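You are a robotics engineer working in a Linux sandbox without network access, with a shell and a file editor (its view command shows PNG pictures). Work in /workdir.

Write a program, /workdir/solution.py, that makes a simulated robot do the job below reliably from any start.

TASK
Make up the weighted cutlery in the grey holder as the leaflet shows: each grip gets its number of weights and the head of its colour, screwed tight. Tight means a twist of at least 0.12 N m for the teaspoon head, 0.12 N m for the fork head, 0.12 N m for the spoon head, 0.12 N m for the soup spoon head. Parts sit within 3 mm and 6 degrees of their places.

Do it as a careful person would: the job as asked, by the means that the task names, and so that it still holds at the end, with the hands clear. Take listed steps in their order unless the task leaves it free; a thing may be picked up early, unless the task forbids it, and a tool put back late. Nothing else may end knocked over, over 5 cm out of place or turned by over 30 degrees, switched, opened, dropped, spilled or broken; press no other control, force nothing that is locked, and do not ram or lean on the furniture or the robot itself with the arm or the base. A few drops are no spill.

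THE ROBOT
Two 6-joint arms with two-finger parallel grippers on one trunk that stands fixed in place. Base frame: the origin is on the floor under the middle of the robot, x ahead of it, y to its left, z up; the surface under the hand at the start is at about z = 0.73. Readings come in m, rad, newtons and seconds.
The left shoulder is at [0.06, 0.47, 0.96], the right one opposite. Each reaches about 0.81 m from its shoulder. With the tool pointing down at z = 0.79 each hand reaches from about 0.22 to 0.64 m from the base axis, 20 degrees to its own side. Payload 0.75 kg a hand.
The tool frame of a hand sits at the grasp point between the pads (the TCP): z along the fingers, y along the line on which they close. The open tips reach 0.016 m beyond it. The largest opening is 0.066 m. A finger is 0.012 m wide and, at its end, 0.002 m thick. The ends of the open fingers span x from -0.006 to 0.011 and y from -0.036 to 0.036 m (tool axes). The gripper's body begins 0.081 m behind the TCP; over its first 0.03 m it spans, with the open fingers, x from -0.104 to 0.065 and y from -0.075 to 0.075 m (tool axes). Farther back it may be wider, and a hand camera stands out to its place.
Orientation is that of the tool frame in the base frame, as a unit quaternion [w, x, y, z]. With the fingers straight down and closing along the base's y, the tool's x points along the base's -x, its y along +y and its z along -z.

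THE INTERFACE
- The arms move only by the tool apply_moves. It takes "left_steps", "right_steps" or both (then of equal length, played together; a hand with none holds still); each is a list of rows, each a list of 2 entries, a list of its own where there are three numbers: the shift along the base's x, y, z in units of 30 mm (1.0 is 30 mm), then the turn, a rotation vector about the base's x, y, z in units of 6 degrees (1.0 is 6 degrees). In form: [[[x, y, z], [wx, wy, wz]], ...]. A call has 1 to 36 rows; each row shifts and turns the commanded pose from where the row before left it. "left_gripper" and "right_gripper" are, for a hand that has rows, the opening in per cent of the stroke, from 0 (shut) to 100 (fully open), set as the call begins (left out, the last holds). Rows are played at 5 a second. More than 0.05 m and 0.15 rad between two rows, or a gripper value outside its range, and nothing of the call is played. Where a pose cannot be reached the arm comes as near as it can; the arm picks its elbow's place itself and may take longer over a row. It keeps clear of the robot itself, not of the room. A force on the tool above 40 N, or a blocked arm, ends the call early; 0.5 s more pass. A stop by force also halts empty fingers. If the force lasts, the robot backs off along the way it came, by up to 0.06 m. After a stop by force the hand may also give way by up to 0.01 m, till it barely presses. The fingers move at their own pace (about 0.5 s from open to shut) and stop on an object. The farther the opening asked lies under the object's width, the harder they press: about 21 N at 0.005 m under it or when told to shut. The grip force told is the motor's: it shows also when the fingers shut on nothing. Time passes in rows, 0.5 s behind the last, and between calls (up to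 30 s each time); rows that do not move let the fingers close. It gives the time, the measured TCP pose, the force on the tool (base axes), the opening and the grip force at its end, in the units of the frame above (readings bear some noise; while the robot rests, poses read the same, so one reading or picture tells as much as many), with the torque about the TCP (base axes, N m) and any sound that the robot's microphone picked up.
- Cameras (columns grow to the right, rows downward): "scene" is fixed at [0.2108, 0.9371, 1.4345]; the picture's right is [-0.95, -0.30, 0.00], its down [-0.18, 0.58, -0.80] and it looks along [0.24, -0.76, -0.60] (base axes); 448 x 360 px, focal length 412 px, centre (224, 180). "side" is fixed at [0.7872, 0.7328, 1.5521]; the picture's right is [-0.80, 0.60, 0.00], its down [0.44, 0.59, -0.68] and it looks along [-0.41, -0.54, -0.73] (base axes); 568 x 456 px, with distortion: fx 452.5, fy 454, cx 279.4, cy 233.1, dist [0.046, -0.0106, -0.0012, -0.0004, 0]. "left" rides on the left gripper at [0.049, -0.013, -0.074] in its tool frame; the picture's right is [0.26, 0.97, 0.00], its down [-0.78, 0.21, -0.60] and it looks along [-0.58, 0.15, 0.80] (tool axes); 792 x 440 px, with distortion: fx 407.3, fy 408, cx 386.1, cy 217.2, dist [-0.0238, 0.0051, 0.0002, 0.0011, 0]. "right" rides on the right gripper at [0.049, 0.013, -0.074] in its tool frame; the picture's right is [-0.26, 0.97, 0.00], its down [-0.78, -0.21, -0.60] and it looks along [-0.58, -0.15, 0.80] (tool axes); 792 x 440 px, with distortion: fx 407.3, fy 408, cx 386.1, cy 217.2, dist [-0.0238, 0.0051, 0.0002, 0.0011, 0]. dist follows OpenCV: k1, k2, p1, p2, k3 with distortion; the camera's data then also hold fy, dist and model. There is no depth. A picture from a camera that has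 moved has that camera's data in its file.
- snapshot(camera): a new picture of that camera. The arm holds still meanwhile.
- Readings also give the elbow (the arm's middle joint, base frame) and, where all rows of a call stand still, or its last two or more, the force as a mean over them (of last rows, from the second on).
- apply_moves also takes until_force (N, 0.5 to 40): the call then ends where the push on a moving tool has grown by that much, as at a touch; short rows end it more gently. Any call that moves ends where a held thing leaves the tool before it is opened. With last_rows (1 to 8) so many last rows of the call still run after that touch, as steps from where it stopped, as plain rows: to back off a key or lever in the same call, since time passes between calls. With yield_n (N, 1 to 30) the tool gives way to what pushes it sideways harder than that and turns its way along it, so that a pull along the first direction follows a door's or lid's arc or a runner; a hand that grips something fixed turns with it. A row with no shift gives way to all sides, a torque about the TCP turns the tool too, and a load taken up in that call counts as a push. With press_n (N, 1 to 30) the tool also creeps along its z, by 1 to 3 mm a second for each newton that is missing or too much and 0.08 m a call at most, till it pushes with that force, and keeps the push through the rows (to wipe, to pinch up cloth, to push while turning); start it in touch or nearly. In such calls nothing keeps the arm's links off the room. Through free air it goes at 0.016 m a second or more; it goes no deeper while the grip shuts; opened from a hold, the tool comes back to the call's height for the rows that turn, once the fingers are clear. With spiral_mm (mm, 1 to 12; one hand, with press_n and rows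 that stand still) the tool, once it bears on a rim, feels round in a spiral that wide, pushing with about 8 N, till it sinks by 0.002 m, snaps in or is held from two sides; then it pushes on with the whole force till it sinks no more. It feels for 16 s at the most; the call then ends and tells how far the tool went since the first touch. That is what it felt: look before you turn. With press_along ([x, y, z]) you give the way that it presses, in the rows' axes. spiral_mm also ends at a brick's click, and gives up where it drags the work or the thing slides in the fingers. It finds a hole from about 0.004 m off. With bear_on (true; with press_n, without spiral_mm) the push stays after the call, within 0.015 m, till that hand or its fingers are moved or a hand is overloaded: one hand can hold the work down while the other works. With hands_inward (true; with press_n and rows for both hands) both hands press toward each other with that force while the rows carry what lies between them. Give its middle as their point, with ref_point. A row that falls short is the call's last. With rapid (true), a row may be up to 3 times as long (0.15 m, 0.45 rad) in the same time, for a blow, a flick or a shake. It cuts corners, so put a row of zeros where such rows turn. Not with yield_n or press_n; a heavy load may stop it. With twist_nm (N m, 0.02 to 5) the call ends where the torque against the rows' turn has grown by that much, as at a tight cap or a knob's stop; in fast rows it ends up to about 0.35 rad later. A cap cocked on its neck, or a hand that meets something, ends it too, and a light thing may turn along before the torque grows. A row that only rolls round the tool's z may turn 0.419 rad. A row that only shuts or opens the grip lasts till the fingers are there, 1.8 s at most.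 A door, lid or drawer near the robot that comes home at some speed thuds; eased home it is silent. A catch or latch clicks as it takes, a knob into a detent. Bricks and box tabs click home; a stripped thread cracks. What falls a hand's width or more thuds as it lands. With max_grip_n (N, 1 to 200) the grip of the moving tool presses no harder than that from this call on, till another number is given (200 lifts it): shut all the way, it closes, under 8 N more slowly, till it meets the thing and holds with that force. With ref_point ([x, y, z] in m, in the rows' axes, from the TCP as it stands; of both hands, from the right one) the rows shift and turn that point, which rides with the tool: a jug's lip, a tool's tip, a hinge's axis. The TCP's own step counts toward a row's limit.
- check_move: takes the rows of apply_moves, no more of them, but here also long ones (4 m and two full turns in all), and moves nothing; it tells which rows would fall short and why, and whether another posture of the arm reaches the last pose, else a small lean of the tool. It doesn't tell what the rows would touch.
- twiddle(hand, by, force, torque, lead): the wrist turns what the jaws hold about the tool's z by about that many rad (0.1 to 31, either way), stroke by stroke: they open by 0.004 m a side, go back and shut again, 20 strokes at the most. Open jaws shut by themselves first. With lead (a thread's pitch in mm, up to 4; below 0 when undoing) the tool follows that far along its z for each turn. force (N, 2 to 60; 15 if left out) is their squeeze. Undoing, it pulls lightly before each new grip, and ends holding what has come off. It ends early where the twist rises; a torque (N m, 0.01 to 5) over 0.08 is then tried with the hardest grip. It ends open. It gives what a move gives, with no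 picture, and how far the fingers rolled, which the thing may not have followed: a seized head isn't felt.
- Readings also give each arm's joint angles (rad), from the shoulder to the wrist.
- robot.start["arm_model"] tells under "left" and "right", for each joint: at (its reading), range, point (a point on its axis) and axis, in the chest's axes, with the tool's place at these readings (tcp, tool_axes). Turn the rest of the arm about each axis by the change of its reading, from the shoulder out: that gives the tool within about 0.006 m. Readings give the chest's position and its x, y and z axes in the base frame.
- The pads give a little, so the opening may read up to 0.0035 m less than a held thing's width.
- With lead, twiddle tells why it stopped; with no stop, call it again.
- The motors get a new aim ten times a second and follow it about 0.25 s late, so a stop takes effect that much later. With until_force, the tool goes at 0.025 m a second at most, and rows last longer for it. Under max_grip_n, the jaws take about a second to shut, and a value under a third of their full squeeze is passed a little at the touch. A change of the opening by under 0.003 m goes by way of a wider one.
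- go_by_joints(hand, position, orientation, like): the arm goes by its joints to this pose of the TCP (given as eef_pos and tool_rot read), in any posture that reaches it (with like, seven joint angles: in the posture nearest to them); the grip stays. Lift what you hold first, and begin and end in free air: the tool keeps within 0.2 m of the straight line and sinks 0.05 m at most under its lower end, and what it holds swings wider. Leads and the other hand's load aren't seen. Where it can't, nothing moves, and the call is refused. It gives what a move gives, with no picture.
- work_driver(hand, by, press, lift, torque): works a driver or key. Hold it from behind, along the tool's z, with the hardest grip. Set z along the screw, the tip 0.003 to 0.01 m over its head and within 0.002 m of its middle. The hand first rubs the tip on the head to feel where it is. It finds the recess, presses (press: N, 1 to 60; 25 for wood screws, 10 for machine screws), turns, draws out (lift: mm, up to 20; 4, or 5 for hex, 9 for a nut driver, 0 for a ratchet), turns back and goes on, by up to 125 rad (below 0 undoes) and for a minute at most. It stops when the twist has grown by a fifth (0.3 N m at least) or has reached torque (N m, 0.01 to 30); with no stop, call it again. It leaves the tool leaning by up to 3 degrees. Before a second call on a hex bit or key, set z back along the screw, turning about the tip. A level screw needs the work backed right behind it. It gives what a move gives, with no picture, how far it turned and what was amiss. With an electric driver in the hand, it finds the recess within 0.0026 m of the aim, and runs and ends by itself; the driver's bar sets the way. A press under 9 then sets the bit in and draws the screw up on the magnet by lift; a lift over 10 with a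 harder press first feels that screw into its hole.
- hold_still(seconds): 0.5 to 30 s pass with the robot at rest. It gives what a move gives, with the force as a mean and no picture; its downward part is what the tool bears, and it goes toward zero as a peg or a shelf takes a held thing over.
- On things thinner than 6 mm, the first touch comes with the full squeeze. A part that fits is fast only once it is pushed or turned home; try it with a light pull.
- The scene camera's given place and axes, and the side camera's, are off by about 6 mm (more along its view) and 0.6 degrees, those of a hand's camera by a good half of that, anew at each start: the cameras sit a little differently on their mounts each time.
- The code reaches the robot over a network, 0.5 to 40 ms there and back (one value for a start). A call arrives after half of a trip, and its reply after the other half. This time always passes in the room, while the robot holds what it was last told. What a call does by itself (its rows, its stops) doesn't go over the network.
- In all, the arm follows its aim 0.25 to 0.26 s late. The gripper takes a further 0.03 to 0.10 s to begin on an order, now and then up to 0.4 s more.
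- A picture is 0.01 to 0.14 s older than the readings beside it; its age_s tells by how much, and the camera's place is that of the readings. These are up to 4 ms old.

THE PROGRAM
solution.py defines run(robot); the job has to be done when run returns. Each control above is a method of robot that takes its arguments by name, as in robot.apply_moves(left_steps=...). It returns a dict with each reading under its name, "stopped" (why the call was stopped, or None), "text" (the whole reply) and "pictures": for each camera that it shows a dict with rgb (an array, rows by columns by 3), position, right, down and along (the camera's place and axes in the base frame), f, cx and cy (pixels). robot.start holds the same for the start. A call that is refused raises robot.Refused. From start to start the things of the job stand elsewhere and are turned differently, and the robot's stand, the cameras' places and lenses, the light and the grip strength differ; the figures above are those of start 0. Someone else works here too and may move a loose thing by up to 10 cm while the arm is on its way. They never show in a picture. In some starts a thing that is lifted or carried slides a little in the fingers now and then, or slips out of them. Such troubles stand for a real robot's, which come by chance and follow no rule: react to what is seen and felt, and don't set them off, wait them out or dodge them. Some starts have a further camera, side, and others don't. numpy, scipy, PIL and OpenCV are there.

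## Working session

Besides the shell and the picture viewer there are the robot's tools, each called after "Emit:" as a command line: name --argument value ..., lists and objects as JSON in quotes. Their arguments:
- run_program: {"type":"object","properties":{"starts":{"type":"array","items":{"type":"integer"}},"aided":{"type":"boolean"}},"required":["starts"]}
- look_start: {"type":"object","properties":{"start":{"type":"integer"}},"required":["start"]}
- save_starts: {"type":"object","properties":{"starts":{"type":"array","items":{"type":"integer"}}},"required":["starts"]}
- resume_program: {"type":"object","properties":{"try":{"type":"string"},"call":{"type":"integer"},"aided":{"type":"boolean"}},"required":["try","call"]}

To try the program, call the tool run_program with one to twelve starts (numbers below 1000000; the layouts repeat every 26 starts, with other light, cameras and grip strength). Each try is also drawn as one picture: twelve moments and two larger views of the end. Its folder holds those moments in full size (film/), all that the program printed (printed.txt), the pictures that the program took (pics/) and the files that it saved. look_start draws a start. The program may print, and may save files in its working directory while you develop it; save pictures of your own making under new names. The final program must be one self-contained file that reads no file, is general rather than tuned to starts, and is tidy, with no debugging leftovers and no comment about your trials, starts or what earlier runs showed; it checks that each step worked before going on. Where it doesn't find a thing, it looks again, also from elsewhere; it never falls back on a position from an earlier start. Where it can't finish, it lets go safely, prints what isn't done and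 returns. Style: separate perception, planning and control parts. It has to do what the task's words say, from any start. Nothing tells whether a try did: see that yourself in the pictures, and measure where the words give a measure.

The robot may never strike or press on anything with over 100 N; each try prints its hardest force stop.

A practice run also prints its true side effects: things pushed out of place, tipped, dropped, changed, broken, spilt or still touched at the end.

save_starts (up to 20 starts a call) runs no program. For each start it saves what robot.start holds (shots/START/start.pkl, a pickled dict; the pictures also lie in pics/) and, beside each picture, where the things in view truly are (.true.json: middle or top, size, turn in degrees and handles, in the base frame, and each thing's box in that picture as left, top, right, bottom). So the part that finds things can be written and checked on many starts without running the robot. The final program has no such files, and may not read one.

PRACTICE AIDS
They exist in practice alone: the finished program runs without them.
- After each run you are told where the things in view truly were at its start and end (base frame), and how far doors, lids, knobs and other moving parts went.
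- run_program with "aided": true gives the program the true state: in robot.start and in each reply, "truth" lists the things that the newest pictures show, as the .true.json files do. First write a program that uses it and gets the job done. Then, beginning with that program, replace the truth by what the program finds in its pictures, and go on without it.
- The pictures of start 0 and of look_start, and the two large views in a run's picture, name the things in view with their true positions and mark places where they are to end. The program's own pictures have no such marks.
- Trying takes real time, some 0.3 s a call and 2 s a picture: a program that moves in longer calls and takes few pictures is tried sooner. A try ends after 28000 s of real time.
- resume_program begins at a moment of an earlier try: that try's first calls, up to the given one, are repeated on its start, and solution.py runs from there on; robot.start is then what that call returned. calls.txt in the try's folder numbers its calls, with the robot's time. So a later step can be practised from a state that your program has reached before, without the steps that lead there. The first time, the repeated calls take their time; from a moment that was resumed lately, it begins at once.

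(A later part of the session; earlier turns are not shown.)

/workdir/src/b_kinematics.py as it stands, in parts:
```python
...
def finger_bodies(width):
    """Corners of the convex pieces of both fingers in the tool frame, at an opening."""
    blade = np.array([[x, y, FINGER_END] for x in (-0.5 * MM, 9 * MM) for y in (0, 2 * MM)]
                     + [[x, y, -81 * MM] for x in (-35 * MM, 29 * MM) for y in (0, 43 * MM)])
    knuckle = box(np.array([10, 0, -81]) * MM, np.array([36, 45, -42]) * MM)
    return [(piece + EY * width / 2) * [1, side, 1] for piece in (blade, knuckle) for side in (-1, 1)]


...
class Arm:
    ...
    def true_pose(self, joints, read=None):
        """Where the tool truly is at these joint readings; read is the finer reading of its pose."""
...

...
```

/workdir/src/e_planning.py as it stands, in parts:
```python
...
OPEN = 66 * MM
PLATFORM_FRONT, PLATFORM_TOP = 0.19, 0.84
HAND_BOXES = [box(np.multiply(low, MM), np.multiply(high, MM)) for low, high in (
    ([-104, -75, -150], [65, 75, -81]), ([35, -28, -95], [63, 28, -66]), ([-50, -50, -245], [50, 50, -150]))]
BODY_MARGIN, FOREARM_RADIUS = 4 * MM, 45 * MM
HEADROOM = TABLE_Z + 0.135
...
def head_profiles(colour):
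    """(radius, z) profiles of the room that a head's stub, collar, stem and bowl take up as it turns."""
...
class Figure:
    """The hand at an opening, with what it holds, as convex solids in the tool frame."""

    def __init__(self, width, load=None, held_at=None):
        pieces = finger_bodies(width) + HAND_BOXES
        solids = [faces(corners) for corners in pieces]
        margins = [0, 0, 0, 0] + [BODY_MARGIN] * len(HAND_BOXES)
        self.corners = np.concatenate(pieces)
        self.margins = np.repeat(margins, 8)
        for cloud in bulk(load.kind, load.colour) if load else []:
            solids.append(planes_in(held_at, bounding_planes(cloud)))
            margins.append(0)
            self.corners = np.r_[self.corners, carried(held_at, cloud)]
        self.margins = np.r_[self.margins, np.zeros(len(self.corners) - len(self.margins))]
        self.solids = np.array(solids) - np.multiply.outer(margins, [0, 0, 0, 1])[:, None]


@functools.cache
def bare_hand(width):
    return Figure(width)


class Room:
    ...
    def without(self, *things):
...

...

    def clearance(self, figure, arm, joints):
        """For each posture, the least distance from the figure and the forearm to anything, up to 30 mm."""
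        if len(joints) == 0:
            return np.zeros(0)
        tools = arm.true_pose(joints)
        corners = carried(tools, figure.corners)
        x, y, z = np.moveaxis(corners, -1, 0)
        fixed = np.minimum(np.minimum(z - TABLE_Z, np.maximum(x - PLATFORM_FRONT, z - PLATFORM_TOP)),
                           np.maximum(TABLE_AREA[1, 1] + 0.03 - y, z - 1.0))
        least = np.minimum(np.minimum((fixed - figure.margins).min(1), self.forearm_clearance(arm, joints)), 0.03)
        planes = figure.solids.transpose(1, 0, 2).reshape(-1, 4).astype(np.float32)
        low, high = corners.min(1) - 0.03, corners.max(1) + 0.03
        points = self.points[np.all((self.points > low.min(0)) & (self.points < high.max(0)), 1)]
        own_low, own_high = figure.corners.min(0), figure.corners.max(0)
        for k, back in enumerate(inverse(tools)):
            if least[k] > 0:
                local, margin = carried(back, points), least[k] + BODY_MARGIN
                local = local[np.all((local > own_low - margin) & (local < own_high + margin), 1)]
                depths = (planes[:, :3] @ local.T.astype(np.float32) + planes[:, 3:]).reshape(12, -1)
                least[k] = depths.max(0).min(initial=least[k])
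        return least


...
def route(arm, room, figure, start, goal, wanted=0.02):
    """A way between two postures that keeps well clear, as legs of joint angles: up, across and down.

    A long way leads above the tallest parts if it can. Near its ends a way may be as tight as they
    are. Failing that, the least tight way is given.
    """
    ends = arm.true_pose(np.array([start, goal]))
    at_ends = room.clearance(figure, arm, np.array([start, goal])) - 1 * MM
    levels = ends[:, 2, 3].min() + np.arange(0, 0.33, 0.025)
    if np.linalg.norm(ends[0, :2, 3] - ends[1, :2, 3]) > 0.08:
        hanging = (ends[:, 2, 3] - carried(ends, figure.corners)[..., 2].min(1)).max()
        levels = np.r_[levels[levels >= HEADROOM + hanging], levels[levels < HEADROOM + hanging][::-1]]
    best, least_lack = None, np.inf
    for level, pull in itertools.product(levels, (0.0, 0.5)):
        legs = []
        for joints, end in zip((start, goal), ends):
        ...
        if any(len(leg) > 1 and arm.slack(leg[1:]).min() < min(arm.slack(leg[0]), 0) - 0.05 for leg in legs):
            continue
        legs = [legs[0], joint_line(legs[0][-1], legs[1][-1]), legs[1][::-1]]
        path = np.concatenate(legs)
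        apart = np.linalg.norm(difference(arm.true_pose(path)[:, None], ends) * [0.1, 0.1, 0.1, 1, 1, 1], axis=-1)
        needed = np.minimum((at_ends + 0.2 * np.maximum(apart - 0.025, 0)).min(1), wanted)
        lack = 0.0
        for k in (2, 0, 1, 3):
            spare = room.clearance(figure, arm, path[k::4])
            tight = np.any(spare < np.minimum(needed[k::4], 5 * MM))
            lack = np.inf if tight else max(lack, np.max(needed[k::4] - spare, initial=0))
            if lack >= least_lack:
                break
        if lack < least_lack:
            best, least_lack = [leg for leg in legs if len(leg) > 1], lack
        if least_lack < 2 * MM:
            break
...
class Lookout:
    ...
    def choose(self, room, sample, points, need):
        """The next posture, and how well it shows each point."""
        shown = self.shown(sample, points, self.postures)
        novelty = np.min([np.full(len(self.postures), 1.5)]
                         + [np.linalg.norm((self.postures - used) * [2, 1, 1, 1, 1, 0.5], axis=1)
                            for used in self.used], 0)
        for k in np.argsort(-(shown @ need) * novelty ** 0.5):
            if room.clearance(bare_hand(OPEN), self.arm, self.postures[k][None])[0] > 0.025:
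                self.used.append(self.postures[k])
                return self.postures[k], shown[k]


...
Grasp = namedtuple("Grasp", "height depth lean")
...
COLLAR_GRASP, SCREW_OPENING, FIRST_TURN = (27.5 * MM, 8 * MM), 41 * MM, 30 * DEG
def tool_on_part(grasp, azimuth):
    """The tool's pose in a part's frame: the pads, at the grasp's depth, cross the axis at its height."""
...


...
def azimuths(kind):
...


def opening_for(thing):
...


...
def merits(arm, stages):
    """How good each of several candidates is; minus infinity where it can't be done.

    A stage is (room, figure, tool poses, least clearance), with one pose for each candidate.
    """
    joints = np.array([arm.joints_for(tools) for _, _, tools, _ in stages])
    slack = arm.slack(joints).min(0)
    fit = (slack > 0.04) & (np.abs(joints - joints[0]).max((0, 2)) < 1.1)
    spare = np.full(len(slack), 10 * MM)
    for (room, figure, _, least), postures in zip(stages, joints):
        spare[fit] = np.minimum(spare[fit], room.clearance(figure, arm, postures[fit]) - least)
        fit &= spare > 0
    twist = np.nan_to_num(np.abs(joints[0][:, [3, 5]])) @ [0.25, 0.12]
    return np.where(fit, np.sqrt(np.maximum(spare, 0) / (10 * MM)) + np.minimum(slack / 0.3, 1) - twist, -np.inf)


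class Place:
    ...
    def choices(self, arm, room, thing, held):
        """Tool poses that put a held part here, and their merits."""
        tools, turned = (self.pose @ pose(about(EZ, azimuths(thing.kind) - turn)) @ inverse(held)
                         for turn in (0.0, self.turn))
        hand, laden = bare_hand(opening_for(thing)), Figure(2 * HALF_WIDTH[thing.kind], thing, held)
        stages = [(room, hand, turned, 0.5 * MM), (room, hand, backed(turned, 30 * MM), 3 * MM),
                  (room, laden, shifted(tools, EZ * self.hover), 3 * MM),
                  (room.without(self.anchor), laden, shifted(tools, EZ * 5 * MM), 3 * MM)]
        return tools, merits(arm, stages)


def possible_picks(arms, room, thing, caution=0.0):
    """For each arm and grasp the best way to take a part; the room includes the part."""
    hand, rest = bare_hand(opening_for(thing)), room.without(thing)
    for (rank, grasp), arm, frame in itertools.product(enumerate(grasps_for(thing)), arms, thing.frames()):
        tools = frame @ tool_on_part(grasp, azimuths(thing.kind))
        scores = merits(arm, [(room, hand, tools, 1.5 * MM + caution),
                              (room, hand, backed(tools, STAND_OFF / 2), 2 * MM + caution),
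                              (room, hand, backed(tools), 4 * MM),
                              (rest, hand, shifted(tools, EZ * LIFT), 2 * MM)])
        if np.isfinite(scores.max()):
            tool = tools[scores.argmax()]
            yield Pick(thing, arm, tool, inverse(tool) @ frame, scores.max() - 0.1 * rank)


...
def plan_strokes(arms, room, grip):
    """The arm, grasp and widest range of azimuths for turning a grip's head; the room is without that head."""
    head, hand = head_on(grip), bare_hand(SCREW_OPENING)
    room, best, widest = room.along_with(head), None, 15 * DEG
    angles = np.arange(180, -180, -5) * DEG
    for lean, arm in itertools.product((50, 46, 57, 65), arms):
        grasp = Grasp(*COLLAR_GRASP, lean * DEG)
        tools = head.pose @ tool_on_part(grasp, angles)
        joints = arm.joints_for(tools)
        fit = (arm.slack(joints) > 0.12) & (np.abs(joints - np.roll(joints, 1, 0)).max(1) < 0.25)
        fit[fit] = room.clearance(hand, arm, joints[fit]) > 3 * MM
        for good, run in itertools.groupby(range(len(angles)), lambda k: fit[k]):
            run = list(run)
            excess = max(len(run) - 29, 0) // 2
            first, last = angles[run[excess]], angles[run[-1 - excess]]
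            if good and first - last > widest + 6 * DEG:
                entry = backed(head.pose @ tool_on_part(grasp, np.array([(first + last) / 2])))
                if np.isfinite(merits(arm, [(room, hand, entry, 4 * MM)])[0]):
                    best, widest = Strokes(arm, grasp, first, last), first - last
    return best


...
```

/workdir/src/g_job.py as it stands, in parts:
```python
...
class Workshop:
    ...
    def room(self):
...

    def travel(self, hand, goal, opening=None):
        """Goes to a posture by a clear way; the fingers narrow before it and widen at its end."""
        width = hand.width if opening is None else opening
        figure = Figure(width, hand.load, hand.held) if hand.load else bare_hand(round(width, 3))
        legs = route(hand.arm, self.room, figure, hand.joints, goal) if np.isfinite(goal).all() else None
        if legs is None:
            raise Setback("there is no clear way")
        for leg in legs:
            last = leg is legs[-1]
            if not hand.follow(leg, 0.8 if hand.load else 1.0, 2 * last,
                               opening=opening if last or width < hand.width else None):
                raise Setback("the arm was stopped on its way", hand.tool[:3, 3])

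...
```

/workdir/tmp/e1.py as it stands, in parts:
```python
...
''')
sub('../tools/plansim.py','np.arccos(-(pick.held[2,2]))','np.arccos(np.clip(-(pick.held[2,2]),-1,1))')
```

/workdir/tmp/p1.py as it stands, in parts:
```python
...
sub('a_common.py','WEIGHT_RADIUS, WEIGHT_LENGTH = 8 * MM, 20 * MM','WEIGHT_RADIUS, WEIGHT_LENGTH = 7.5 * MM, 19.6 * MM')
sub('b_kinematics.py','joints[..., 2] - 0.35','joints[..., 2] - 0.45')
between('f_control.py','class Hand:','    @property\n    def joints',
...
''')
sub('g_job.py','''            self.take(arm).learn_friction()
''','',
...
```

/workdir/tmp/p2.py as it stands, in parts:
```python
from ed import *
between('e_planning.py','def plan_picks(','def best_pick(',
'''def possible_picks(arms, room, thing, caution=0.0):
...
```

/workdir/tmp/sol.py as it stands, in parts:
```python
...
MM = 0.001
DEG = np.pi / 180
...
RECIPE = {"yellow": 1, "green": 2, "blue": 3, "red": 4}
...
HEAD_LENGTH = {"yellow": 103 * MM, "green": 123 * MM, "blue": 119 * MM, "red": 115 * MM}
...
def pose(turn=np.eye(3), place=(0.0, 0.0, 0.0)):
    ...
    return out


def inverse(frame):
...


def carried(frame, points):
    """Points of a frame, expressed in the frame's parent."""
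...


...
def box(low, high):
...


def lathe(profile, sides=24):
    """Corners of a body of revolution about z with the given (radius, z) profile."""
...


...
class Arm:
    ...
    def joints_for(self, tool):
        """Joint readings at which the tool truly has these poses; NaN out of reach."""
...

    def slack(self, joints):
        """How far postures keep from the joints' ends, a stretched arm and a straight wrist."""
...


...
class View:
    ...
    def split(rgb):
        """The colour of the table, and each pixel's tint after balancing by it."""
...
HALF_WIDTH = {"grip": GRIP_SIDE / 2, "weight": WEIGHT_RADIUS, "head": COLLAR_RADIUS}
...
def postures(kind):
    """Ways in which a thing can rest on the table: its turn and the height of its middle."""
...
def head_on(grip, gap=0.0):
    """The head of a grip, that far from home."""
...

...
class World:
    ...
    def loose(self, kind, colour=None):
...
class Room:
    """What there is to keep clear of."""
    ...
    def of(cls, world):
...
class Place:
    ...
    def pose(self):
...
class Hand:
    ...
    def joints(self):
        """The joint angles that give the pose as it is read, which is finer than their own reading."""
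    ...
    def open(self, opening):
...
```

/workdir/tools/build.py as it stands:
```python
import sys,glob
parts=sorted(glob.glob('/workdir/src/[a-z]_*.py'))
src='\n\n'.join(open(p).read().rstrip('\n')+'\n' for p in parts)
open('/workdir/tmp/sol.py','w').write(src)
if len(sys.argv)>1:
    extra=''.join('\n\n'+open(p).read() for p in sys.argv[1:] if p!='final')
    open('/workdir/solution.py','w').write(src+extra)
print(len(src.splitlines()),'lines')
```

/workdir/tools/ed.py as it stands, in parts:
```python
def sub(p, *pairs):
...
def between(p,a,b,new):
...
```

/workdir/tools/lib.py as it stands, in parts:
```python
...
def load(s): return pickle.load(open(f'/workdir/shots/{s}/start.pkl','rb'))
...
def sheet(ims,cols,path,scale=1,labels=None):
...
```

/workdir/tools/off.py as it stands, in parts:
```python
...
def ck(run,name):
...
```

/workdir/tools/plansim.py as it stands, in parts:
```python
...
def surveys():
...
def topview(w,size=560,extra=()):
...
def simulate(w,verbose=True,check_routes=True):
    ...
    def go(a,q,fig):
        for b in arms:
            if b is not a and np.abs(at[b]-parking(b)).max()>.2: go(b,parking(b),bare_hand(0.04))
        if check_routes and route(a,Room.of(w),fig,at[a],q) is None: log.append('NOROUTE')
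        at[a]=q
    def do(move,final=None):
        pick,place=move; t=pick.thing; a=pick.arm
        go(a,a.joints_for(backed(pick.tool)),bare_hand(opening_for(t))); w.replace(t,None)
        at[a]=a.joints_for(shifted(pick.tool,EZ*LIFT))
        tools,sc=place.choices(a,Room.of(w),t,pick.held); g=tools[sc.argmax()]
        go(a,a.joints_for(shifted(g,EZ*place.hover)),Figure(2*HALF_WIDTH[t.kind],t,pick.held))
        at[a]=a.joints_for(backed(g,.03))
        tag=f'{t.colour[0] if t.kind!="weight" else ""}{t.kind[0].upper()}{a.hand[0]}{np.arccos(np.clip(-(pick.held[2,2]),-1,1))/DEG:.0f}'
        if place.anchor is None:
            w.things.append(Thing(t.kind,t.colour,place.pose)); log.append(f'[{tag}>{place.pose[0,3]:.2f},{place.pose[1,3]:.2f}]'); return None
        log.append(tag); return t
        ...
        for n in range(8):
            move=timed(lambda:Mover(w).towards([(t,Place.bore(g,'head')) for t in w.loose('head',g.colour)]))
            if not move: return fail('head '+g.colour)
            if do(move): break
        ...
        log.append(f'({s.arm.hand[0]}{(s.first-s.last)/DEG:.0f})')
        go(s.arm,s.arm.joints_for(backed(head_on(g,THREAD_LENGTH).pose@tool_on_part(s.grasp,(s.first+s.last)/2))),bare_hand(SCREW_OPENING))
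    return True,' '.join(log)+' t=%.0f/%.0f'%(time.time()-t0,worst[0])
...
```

View /workdir/tmp/v.png

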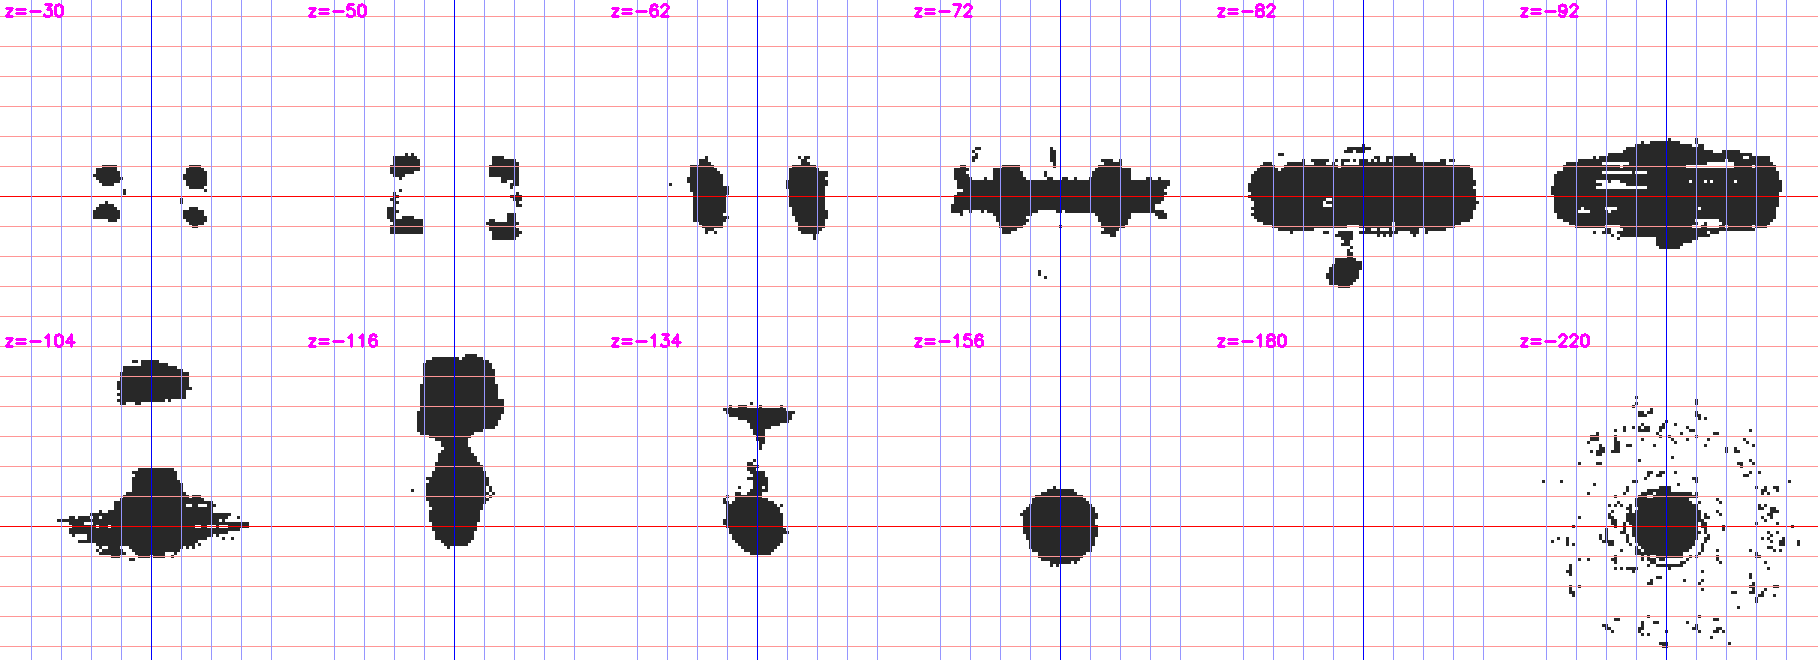

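View /workdir/tmp/v2.png

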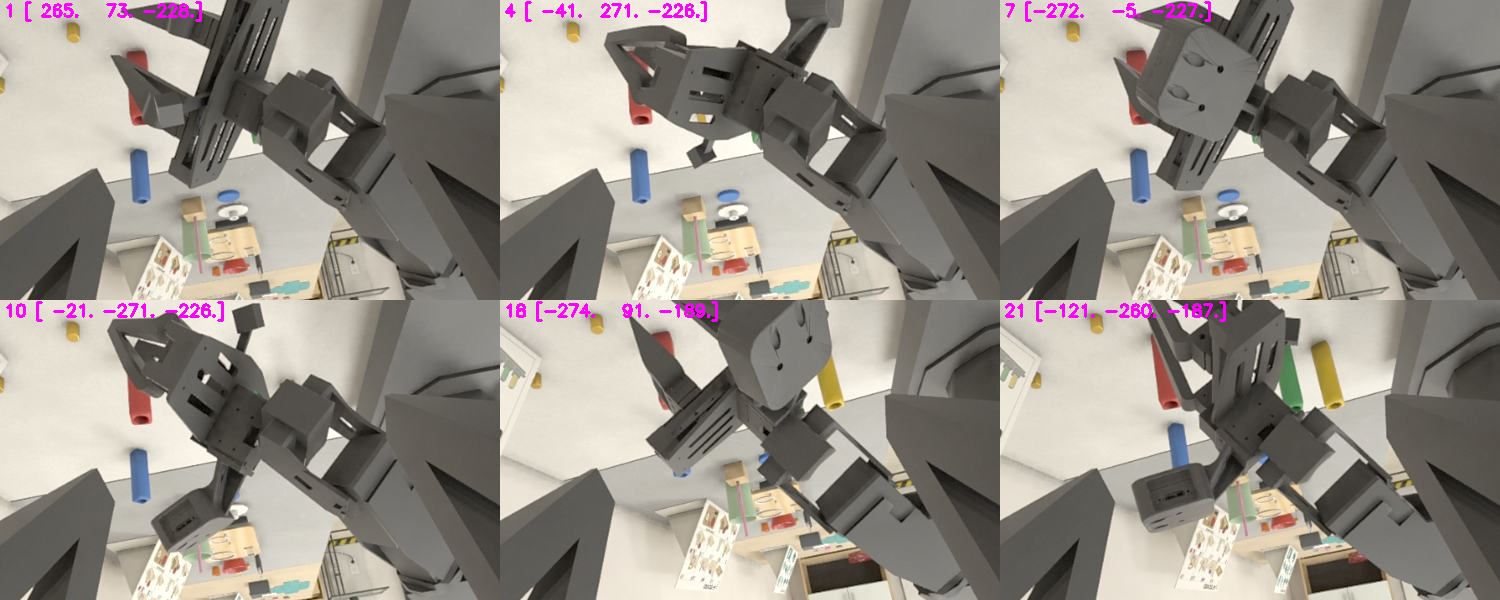

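```bash
cd /workdir && cat > tmp/e3.py <<'EOF'
from ed import *
sub('b_kinematics.py','''for x in (-35 * MM, 29 * MM) for y in (0, 43 * MM)])
    knuckle = box(np.array([10, 0, -81]) * MM, np.array([36, 45, -42]) * MM)''','''for x in (-23 * MM, 22 * MM) for y in (4.5 * MM, 28 * MM)])
    knuckle = box(np.array([-29, 6.5, -72]) * MM, np.array([29, 30, -47]) * MM)''','[x, y, -81 * MM]','[x, y, -47 * MM]')
between('e_planning.py','HAND_BOXES =','BODY_MARGIN, FOREARM','''HAND_BOXES = np.array([[[-25, -77, -102], [25, 77, -69]], [[24, 2, -97], [63, 25, -71]],
                       [[-117, -30, -140], [-20, 30, -96]], [[-40, -40, -245], [40, 40, -100]]]) * MM
''')
sub('e_planning.py','''    """The hand at an opening, with what it holds, as convex solids in the tool frame."""

    def __init__(self, width, load=None, held_at=None):
        pieces = finger_bodies(width) + HAND_BOXES
''','''    """A hand at an opening, with what it holds, as convex solids in the tool frame.

    Behind the fingers come the rail, the camera, a bracket and the wrist.
    """

    def __init__(self, arm, width, load=None, held_at=None):
        self.arm = arm
        pieces = finger_bodies(width) + [box(*ends) * [1, np.sign(arm.mount[1, 3]), 1] for ends in HAND_BOXES]
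''','''def bare_hand(width):
    return Figure(width)''','''def bare_hand(arm, width):
    return Figure(arm, width)''',
'''    def clearance(self, figure, arm, joints):''','''    def clearance(self, figure, joints):''',
'''        tools = arm.true_pose(joints)
        corners''','''        arm = figure.arm
        tools = arm.true_pose(joints)
        corners''',
'room.clearance(figure, arm, np.array([start, goal]))','room.clearance(figure, np.array([start, goal]))',
'room.clearance(figure, arm, path[k::4])','room.clearance(figure, path[k::4])',
'room.clearance(bare_hand(OPEN), self.arm, self.postures[k][None])','room.clearance(bare_hand(self.arm, OPEN), self.postures[k][None])',
'room.clearance(figure, arm, postures[fit])','room.clearance(figure, postures[fit])',
'bare_hand(opening_for(thing)), Figure(2 * HALF','bare_hand(arm, opening_for(thing)), Figure(arm, 2 * HALF',
'''    hand, rest = bare_hand(opening_for(thing)), room.without(thing)
''','''    rest = room.without(thing)
''','''        tools = frame @ tool_on_part(grasp, azimuths(thing.kind))
''','''        hand, tools = bare_hand(arm, opening_for(thing)), frame @ tool_on_part(grasp, azimuths(thing.kind))
''','''    head, hand = head_on(grip), bare_hand(SCREW_OPENING)
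''','''    head = head_on(grip)
''','''        grasp = Grasp(*COLLAR_GRASP, lean * DEG)
''','''        grasp, hand = Grasp(*COLLAR_GRASP, lean * DEG), bare_hand(arm, SCREW_OPENING)
''','room.clearance(hand, arm, joints[fit])','room.clearance(hand, joints[fit])')
sub('g_job.py','Figure(width, hand.load, hand.held) if hand.load else bare_hand(round(width, 3))','Figure(hand.arm, width, hand.load, hand.held)')
sub('../tools/plansim.py','bare_hand(0.04)','bare_hand(b,0.04)','bare_hand(opening_for(t))','bare_hand(a,opening_for(t))','Figure(2*','Figure(a,2*','bare_hand(SCREW_OPENING)','bare_hand(s.arm,SCREW_OPENING)')
EOF
./py tmp/e3.py && cat > tmp/t10.py <<'EOF'
from off import *
arm=ck('015_start22','survey')[0].arms[0]
for c in RECIPE:
    pts=np.concatenate([lathe(p,36) for p in head_profiles(c)[2:]]); out=[]
    for lean in range(20,60,5):
        r=[]
        for wd in (.0265,.041):
            F=Figure(arm,wd); loc=carried(inverse(tool_on_part(Grasp(.0275,.008,lean*DEG),0.)),pts)
            d=(F.solids[:,:,:3]@loc.T+F.solids[:,:,3:]).max(1); r.append(f'{d.min()*1000:.0f}p{d.min(1).argmin()}')
        out.append(f'{lean}:'+'/'.join(r))
    print(c,*out)
EOF
./py tmp/t10.py; time ./py tools/plansim.py 0 2 3 4 5 12
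```

```text
yellow 20:1p4/1p4 25:3p4/3p4 30:4p0/6p4 35:4p0/9p4 40:5p0/11p0 45:6p0/11p0 50:8p0/12p0 55:9p0/13p0
green 20:-14p4/-14p4 25:-7p4/-7p4 30:-2p4/-2p4 35:2p4/2p4 40:5p1/8p4 45:7p1/11p0 50:8p0/12p1 55:9p0/14p0
blue 20:-11p4/-11p4 25:-8p4/-8p4 30:-4p4/-4p4 35:1p0/3p4 40:2p0/6p4 45:4p0/8p1 50:5p0/9p0 55:7p0/10p0
red 20:-11p4/-11p4 25:-7p4/-7p4 30:-5p4/-5p4 35:-2p4/-2p4 40:0p0/4p0 45:2p0/5p1 50:3p0/7p1 55:5p0/9p0
0 [gHr46>0.29,-0.04] yGl10 gGl10 rGl20 FAIL grips t=7
3 STUCK:red head[ 0.5  -0.03] yGl10 gGl10 FAIL grips t=5
2 [Wr30>0.35,0.00] [Wl10>0.27,-0.04] STUCK:brass weight[0.61 0.01] yGl10 gGl20 bGl38 [rGl38>0.27,0.06] rGr20 Wl20 Wl20 Wl20 Wr30 Wl30 Wr30 Wr20 Wr20 Wr38 FAIL weights red[array([0.61, 0.01])] t=19
4 [yHl46>0.33,0.02] STUCK:red head[0.67 0.01] yGl10 gGl10 bGl30 rGl45 Wl0 Wl10 Wl10 Wl20 Wl38 Wl20 Wr20 Wr20 Wr20 Wr20 FAIL head red t=13
5 [bGl30>0.33,-0.02] [Wl30>0.35,0.16] STUCK:brass weight[ 0.58 -0.02],yellow head[0.66 0.05] yGl10 gGl20 bGr38 [rGl10>0.33,-0.02] rGr20 Wl30 Wl20 Wl20 Wl30 Wr30 Wr30 Wr20 Wr38 Wr10 FAIL weights red[array([ 0.58, -0.02])] t=16
12 STUCK:brass weight[0.58 0.06],red head[0.51 0.06] yGl10 gGl10 bGl10 rGl30 Wl0 Wl10 Wl0 Wl10 Wl10 Wl10 Wr10 Wr10 Wr10 FAIL weights red[array([0.58, 0.06])] t=14
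real	0m40.686s
user	1m15.616s
sys	0m0.843s
```

```bash
cd /workdir && cat > tmp/t11.py <<'EOF'
from plansim import *
R=surveys(); cases=[(0,'head','red',None),(3,'head','red',None),(12,'head','red',None),(4,'head','red',None),(5,'head','yellow',None),(2,'weight',None,(.61,.01)),(5,'weight',None,(.58,-.02)),(12,'weight',None,(.58,.06))]
def best(w,t,grasps,op):
    room=Room.of(w); room=room.without(*[x for x in w.things if x.kind in HALF_WIDTH]); out=[]
    for g in grasps:
        for arm in w.arms.values():
            az=np.arange(0,360,3)*DEG; q=arm.joints_for(t.pose@tool_on_part(g,az)); ok=arm.slack(q)>.02
            if ok.any():
                c=room.clearance(bare_hand(arm,op),q[ok]); out.append((c.max()*1000,arm.hand[0],g.lean/DEG,az[ok][c.argmax()]/DEG))
    out.sort(reverse=True); return ' '.join(f'{a:.1f}({b}{l:.0f}@{z:.0f})' for a,b,l,z in out[:3])
if __name__=='__main__':
  ims=[]
  for s,k,c,xy in cases:
    w=ck(R[s],'survey')[0].world; t=min(w.loose(k,c),key=lambda t:np.linalg.norm(t.pose[:2,3]-xy) if xy else 0)
    print(s,t,t.pose[:3,3]*1000,'in holder',carried(inverse(w.holder.pose),t.pose[:3,3])*1000)
    if k=='head':
        for h,d,op in((26,8,45),(28,11,36),(45,10,25),(HEAD_LENGTH[c]/MM-15,5,30)): print('   ',h,d,op,best(w,t,[Grasp(h*MM,d*MM,l*DEG) for l in range(0 if h>50 else 36,86,3)],op*MM))
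    else:
        for h,d,op in((14.5,10,33.5),(17,12,26)): print('   ',h,d,op,best(w,t,[Grasp(h*MM,d*MM,l*DEG) for l in range(20,70,2)],op*MM))
    if len(ims)<6 and s not in [i[0] for i in ims]: ims.append((s,topview(w,800)[60:,150:650]))
  sheet([i[1][:330] for i in ims],3,'/workdir/tmp/v.png',1,[i[0] for i in ims])
EOF
./py tmp/t11.py
```

```text
0 red head [433.3  110.18 738.66] in holder [-36.07  -8.07   8.19]
    26 8 45 8.0(l39@0) 7.6(l36@0) 7.6(l42@0)
    28 11 36 9.6(l51@0) 9.3(l54@0) 9.2(l48@0)
    45 10 25 15.4(l48@0) 15.4(l51@0) 15.4(l45@0)
    100.0 5 30 30.0(r75@93) 30.0(r72@9) 30.0(r69@9)
3 red head [503.37 -30.2  730.38] in holder [  39.65 -104.53    0.24]
    26 8 45 3.4(r36@348) 3.3(l36@348) 3.1(r42@348)
    28 11 36 0.6(r36@351) 0.6(l36@351) 0.1(r39@348)
    45 10 25 10.4(r36@0) 10.4(l36@0) 9.9(r39@0)
    100.0 5 30 30.0(r84@90) 30.0(r81@87) 30.0(r78@87)
12 red head [514.05  63.92 730.41] in holder [ 42.24 -11.76   0.05]
    26 8 45 0.7(r39@42) 0.6(r36@42) 0.5(r42@42)
    28 11 36 5.0(l36@33) 4.9(r36@33) 4.0(l39@30)
    45 10 25 11.8(l36@0) 11.2(l39@0) 10.8(r36@24)
    100.0 5 30 30.0(r69@6) 30.0(r66@6) 30.0(r63@3)
4 red head [674.    11.24 729.85] in holder [154.01 -61.59   0.27]
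    26 8 45 
    28 11 36 
    45 10 25 
    100.0 5 30 30.0(l72@312) 30.0(l69@312) 30.0(l66@312)
5 yellow head [663.45  50.52 730.24] in holder [145.67  23.27   0.36]
    26 8 45 
    28 11 36 13.0(l51@327) 12.1(l57@312) 10.8(l54@315)
    45 10 25 27.8(l48@318) 24.2(l51@321) 21.9(l54@309)
    88.0 5 30 30.0(l72@300) 30.0(l69@300) 30.0(l66@300)
2 brass weight [605.72  14.72 730.09] in holder [ 80.76 -13.65  -0.02]
    14.5 10 33.5 -0.4(l60@306) -0.5(r60@51) -3.2(l40@315)
    17 12 26 1.3(l38@318) -0.5(l62@303) -0.5(r62@54)
5 brass weight [584.39 -20.66 730.01] in holder [ 66.29 -47.56   0.06]
    14.5 10 33.5 1.8(r38@66) 1.6(r36@63) 1.1(r40@69)
    17 12 26 6.5(r36@66) 6.3(r38@69) 6.1(r34@63)
12 brass weight [578.47  62.11 729.98] in holder [106.67 -13.45  -0.23]
    14.5 10 33.5 7.4(l20@330) 7.3(l22@327) 7.2(l24@321)
    17 12 26 11.8(l20@327) 11.7(l22@321) 11.6(l24@318)
```

```bash
cd /workdir && cat > tmp/t12.py <<'EOF'
from off import *
import json
a=ck('015_start22','survey')[0].arms[0]; print(np.linalg.norm(a.upper),a.forearm,a.wrist,a.shoulder)
for s in range(26):
    T={}
    for f in glob.glob(f'/workdir/shots/{s}/pics/*.true.json'):
        d=json.load(open(f)); d=d if isinstance(d,list) else d.get('things',d)
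        for t in d: T[(t['name'],tuple(t.get('centre',t.get('top',[0,0,0]))))]=t
    H=[k[1] for k in T if 'holder' in k[0]]; out=[]
    for (n,c),t in T.items():
        if n.split()[-1] in('grip','weight','head'):
            d=np.hypot(c[0]-.06,abs(c[1])-.47)
            rel=np.array(c[:2])-H[0][:2] if H else np.ones(2)
            if d>.70 or (abs(rel[1])<.17 and -.06<rel[0]<.075): out.append(f"{n.split()[0][:4] if 'head' in n else n.split()[-1][0]}({c[0]:.3f},{c[1]:.2f}) d={d:.3f} rel={rel[0]*1000:.0f},{rel[1]*1000:.0f}")
    print(s,len([k for k in T if k[0].split()[-1] in('grip','weight','head')]),H[0][:2] if H else None,'; '.join(out))
EOF
./py tmp/t12.py
```

```text
0.30579582871447825 0.30004734626388546 0.19972413474590395 [0.06 0.47 0.96]
0 16 None 
1 16 None 
2 16 None w(0.601,0.01) d=0.709 rel=1000,1000
3 16 None w(0.631,0.05) d=0.711 rel=1000,1000; g(0.609,-0.02) d=0.710 rel=1000,1000
4 16 None w(0.671,0.13) d=0.700 rel=1000,1000
5 16 None teas(0.666,0.05) d=0.738 rel=1000,1000
6 16 None 
7 16 None 
8 16 None 
9 16 None teas(0.744,-0.30) d=0.704 rel=1000,1000
10 16 None w(0.666,-0.12) d=0.702 rel=1000,1000
11 16 None 
12 16 None 
13 16 None teas(0.630,0.05) d=0.709 rel=1000,1000
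14 16 None 
15 16 None w(0.751,-0.27) d=0.718 rel=1000,1000; g(0.592,-0.01) d=0.701 rel=1000,1000
16 16 None 
17 16 None 
18 16 None 
19 16 None 
20 16 None w(0.580,-0.00) d=0.700 rel=1000,1000
21 16 None 
22 16 None 
23 16 None 
24 16 None 
25 16 None 
```

```bash
cd /workdir && cat tmp/surv.py && python3 tools/build.py tools/dev.py tmp/surv.py
```

```text
def run(robot):
    robot = Rec(robot); job = Job(robot)
    job.survey(); checkpoint(job, 'survey')
    w = job.world
    print([len(w.loose(k)) for k in ('grip', 'weight', 'head', 'rack')], [str(t) for t in w.things if not t.upright], 'cpu %.0f' % time.process_time())
2190 lines
```

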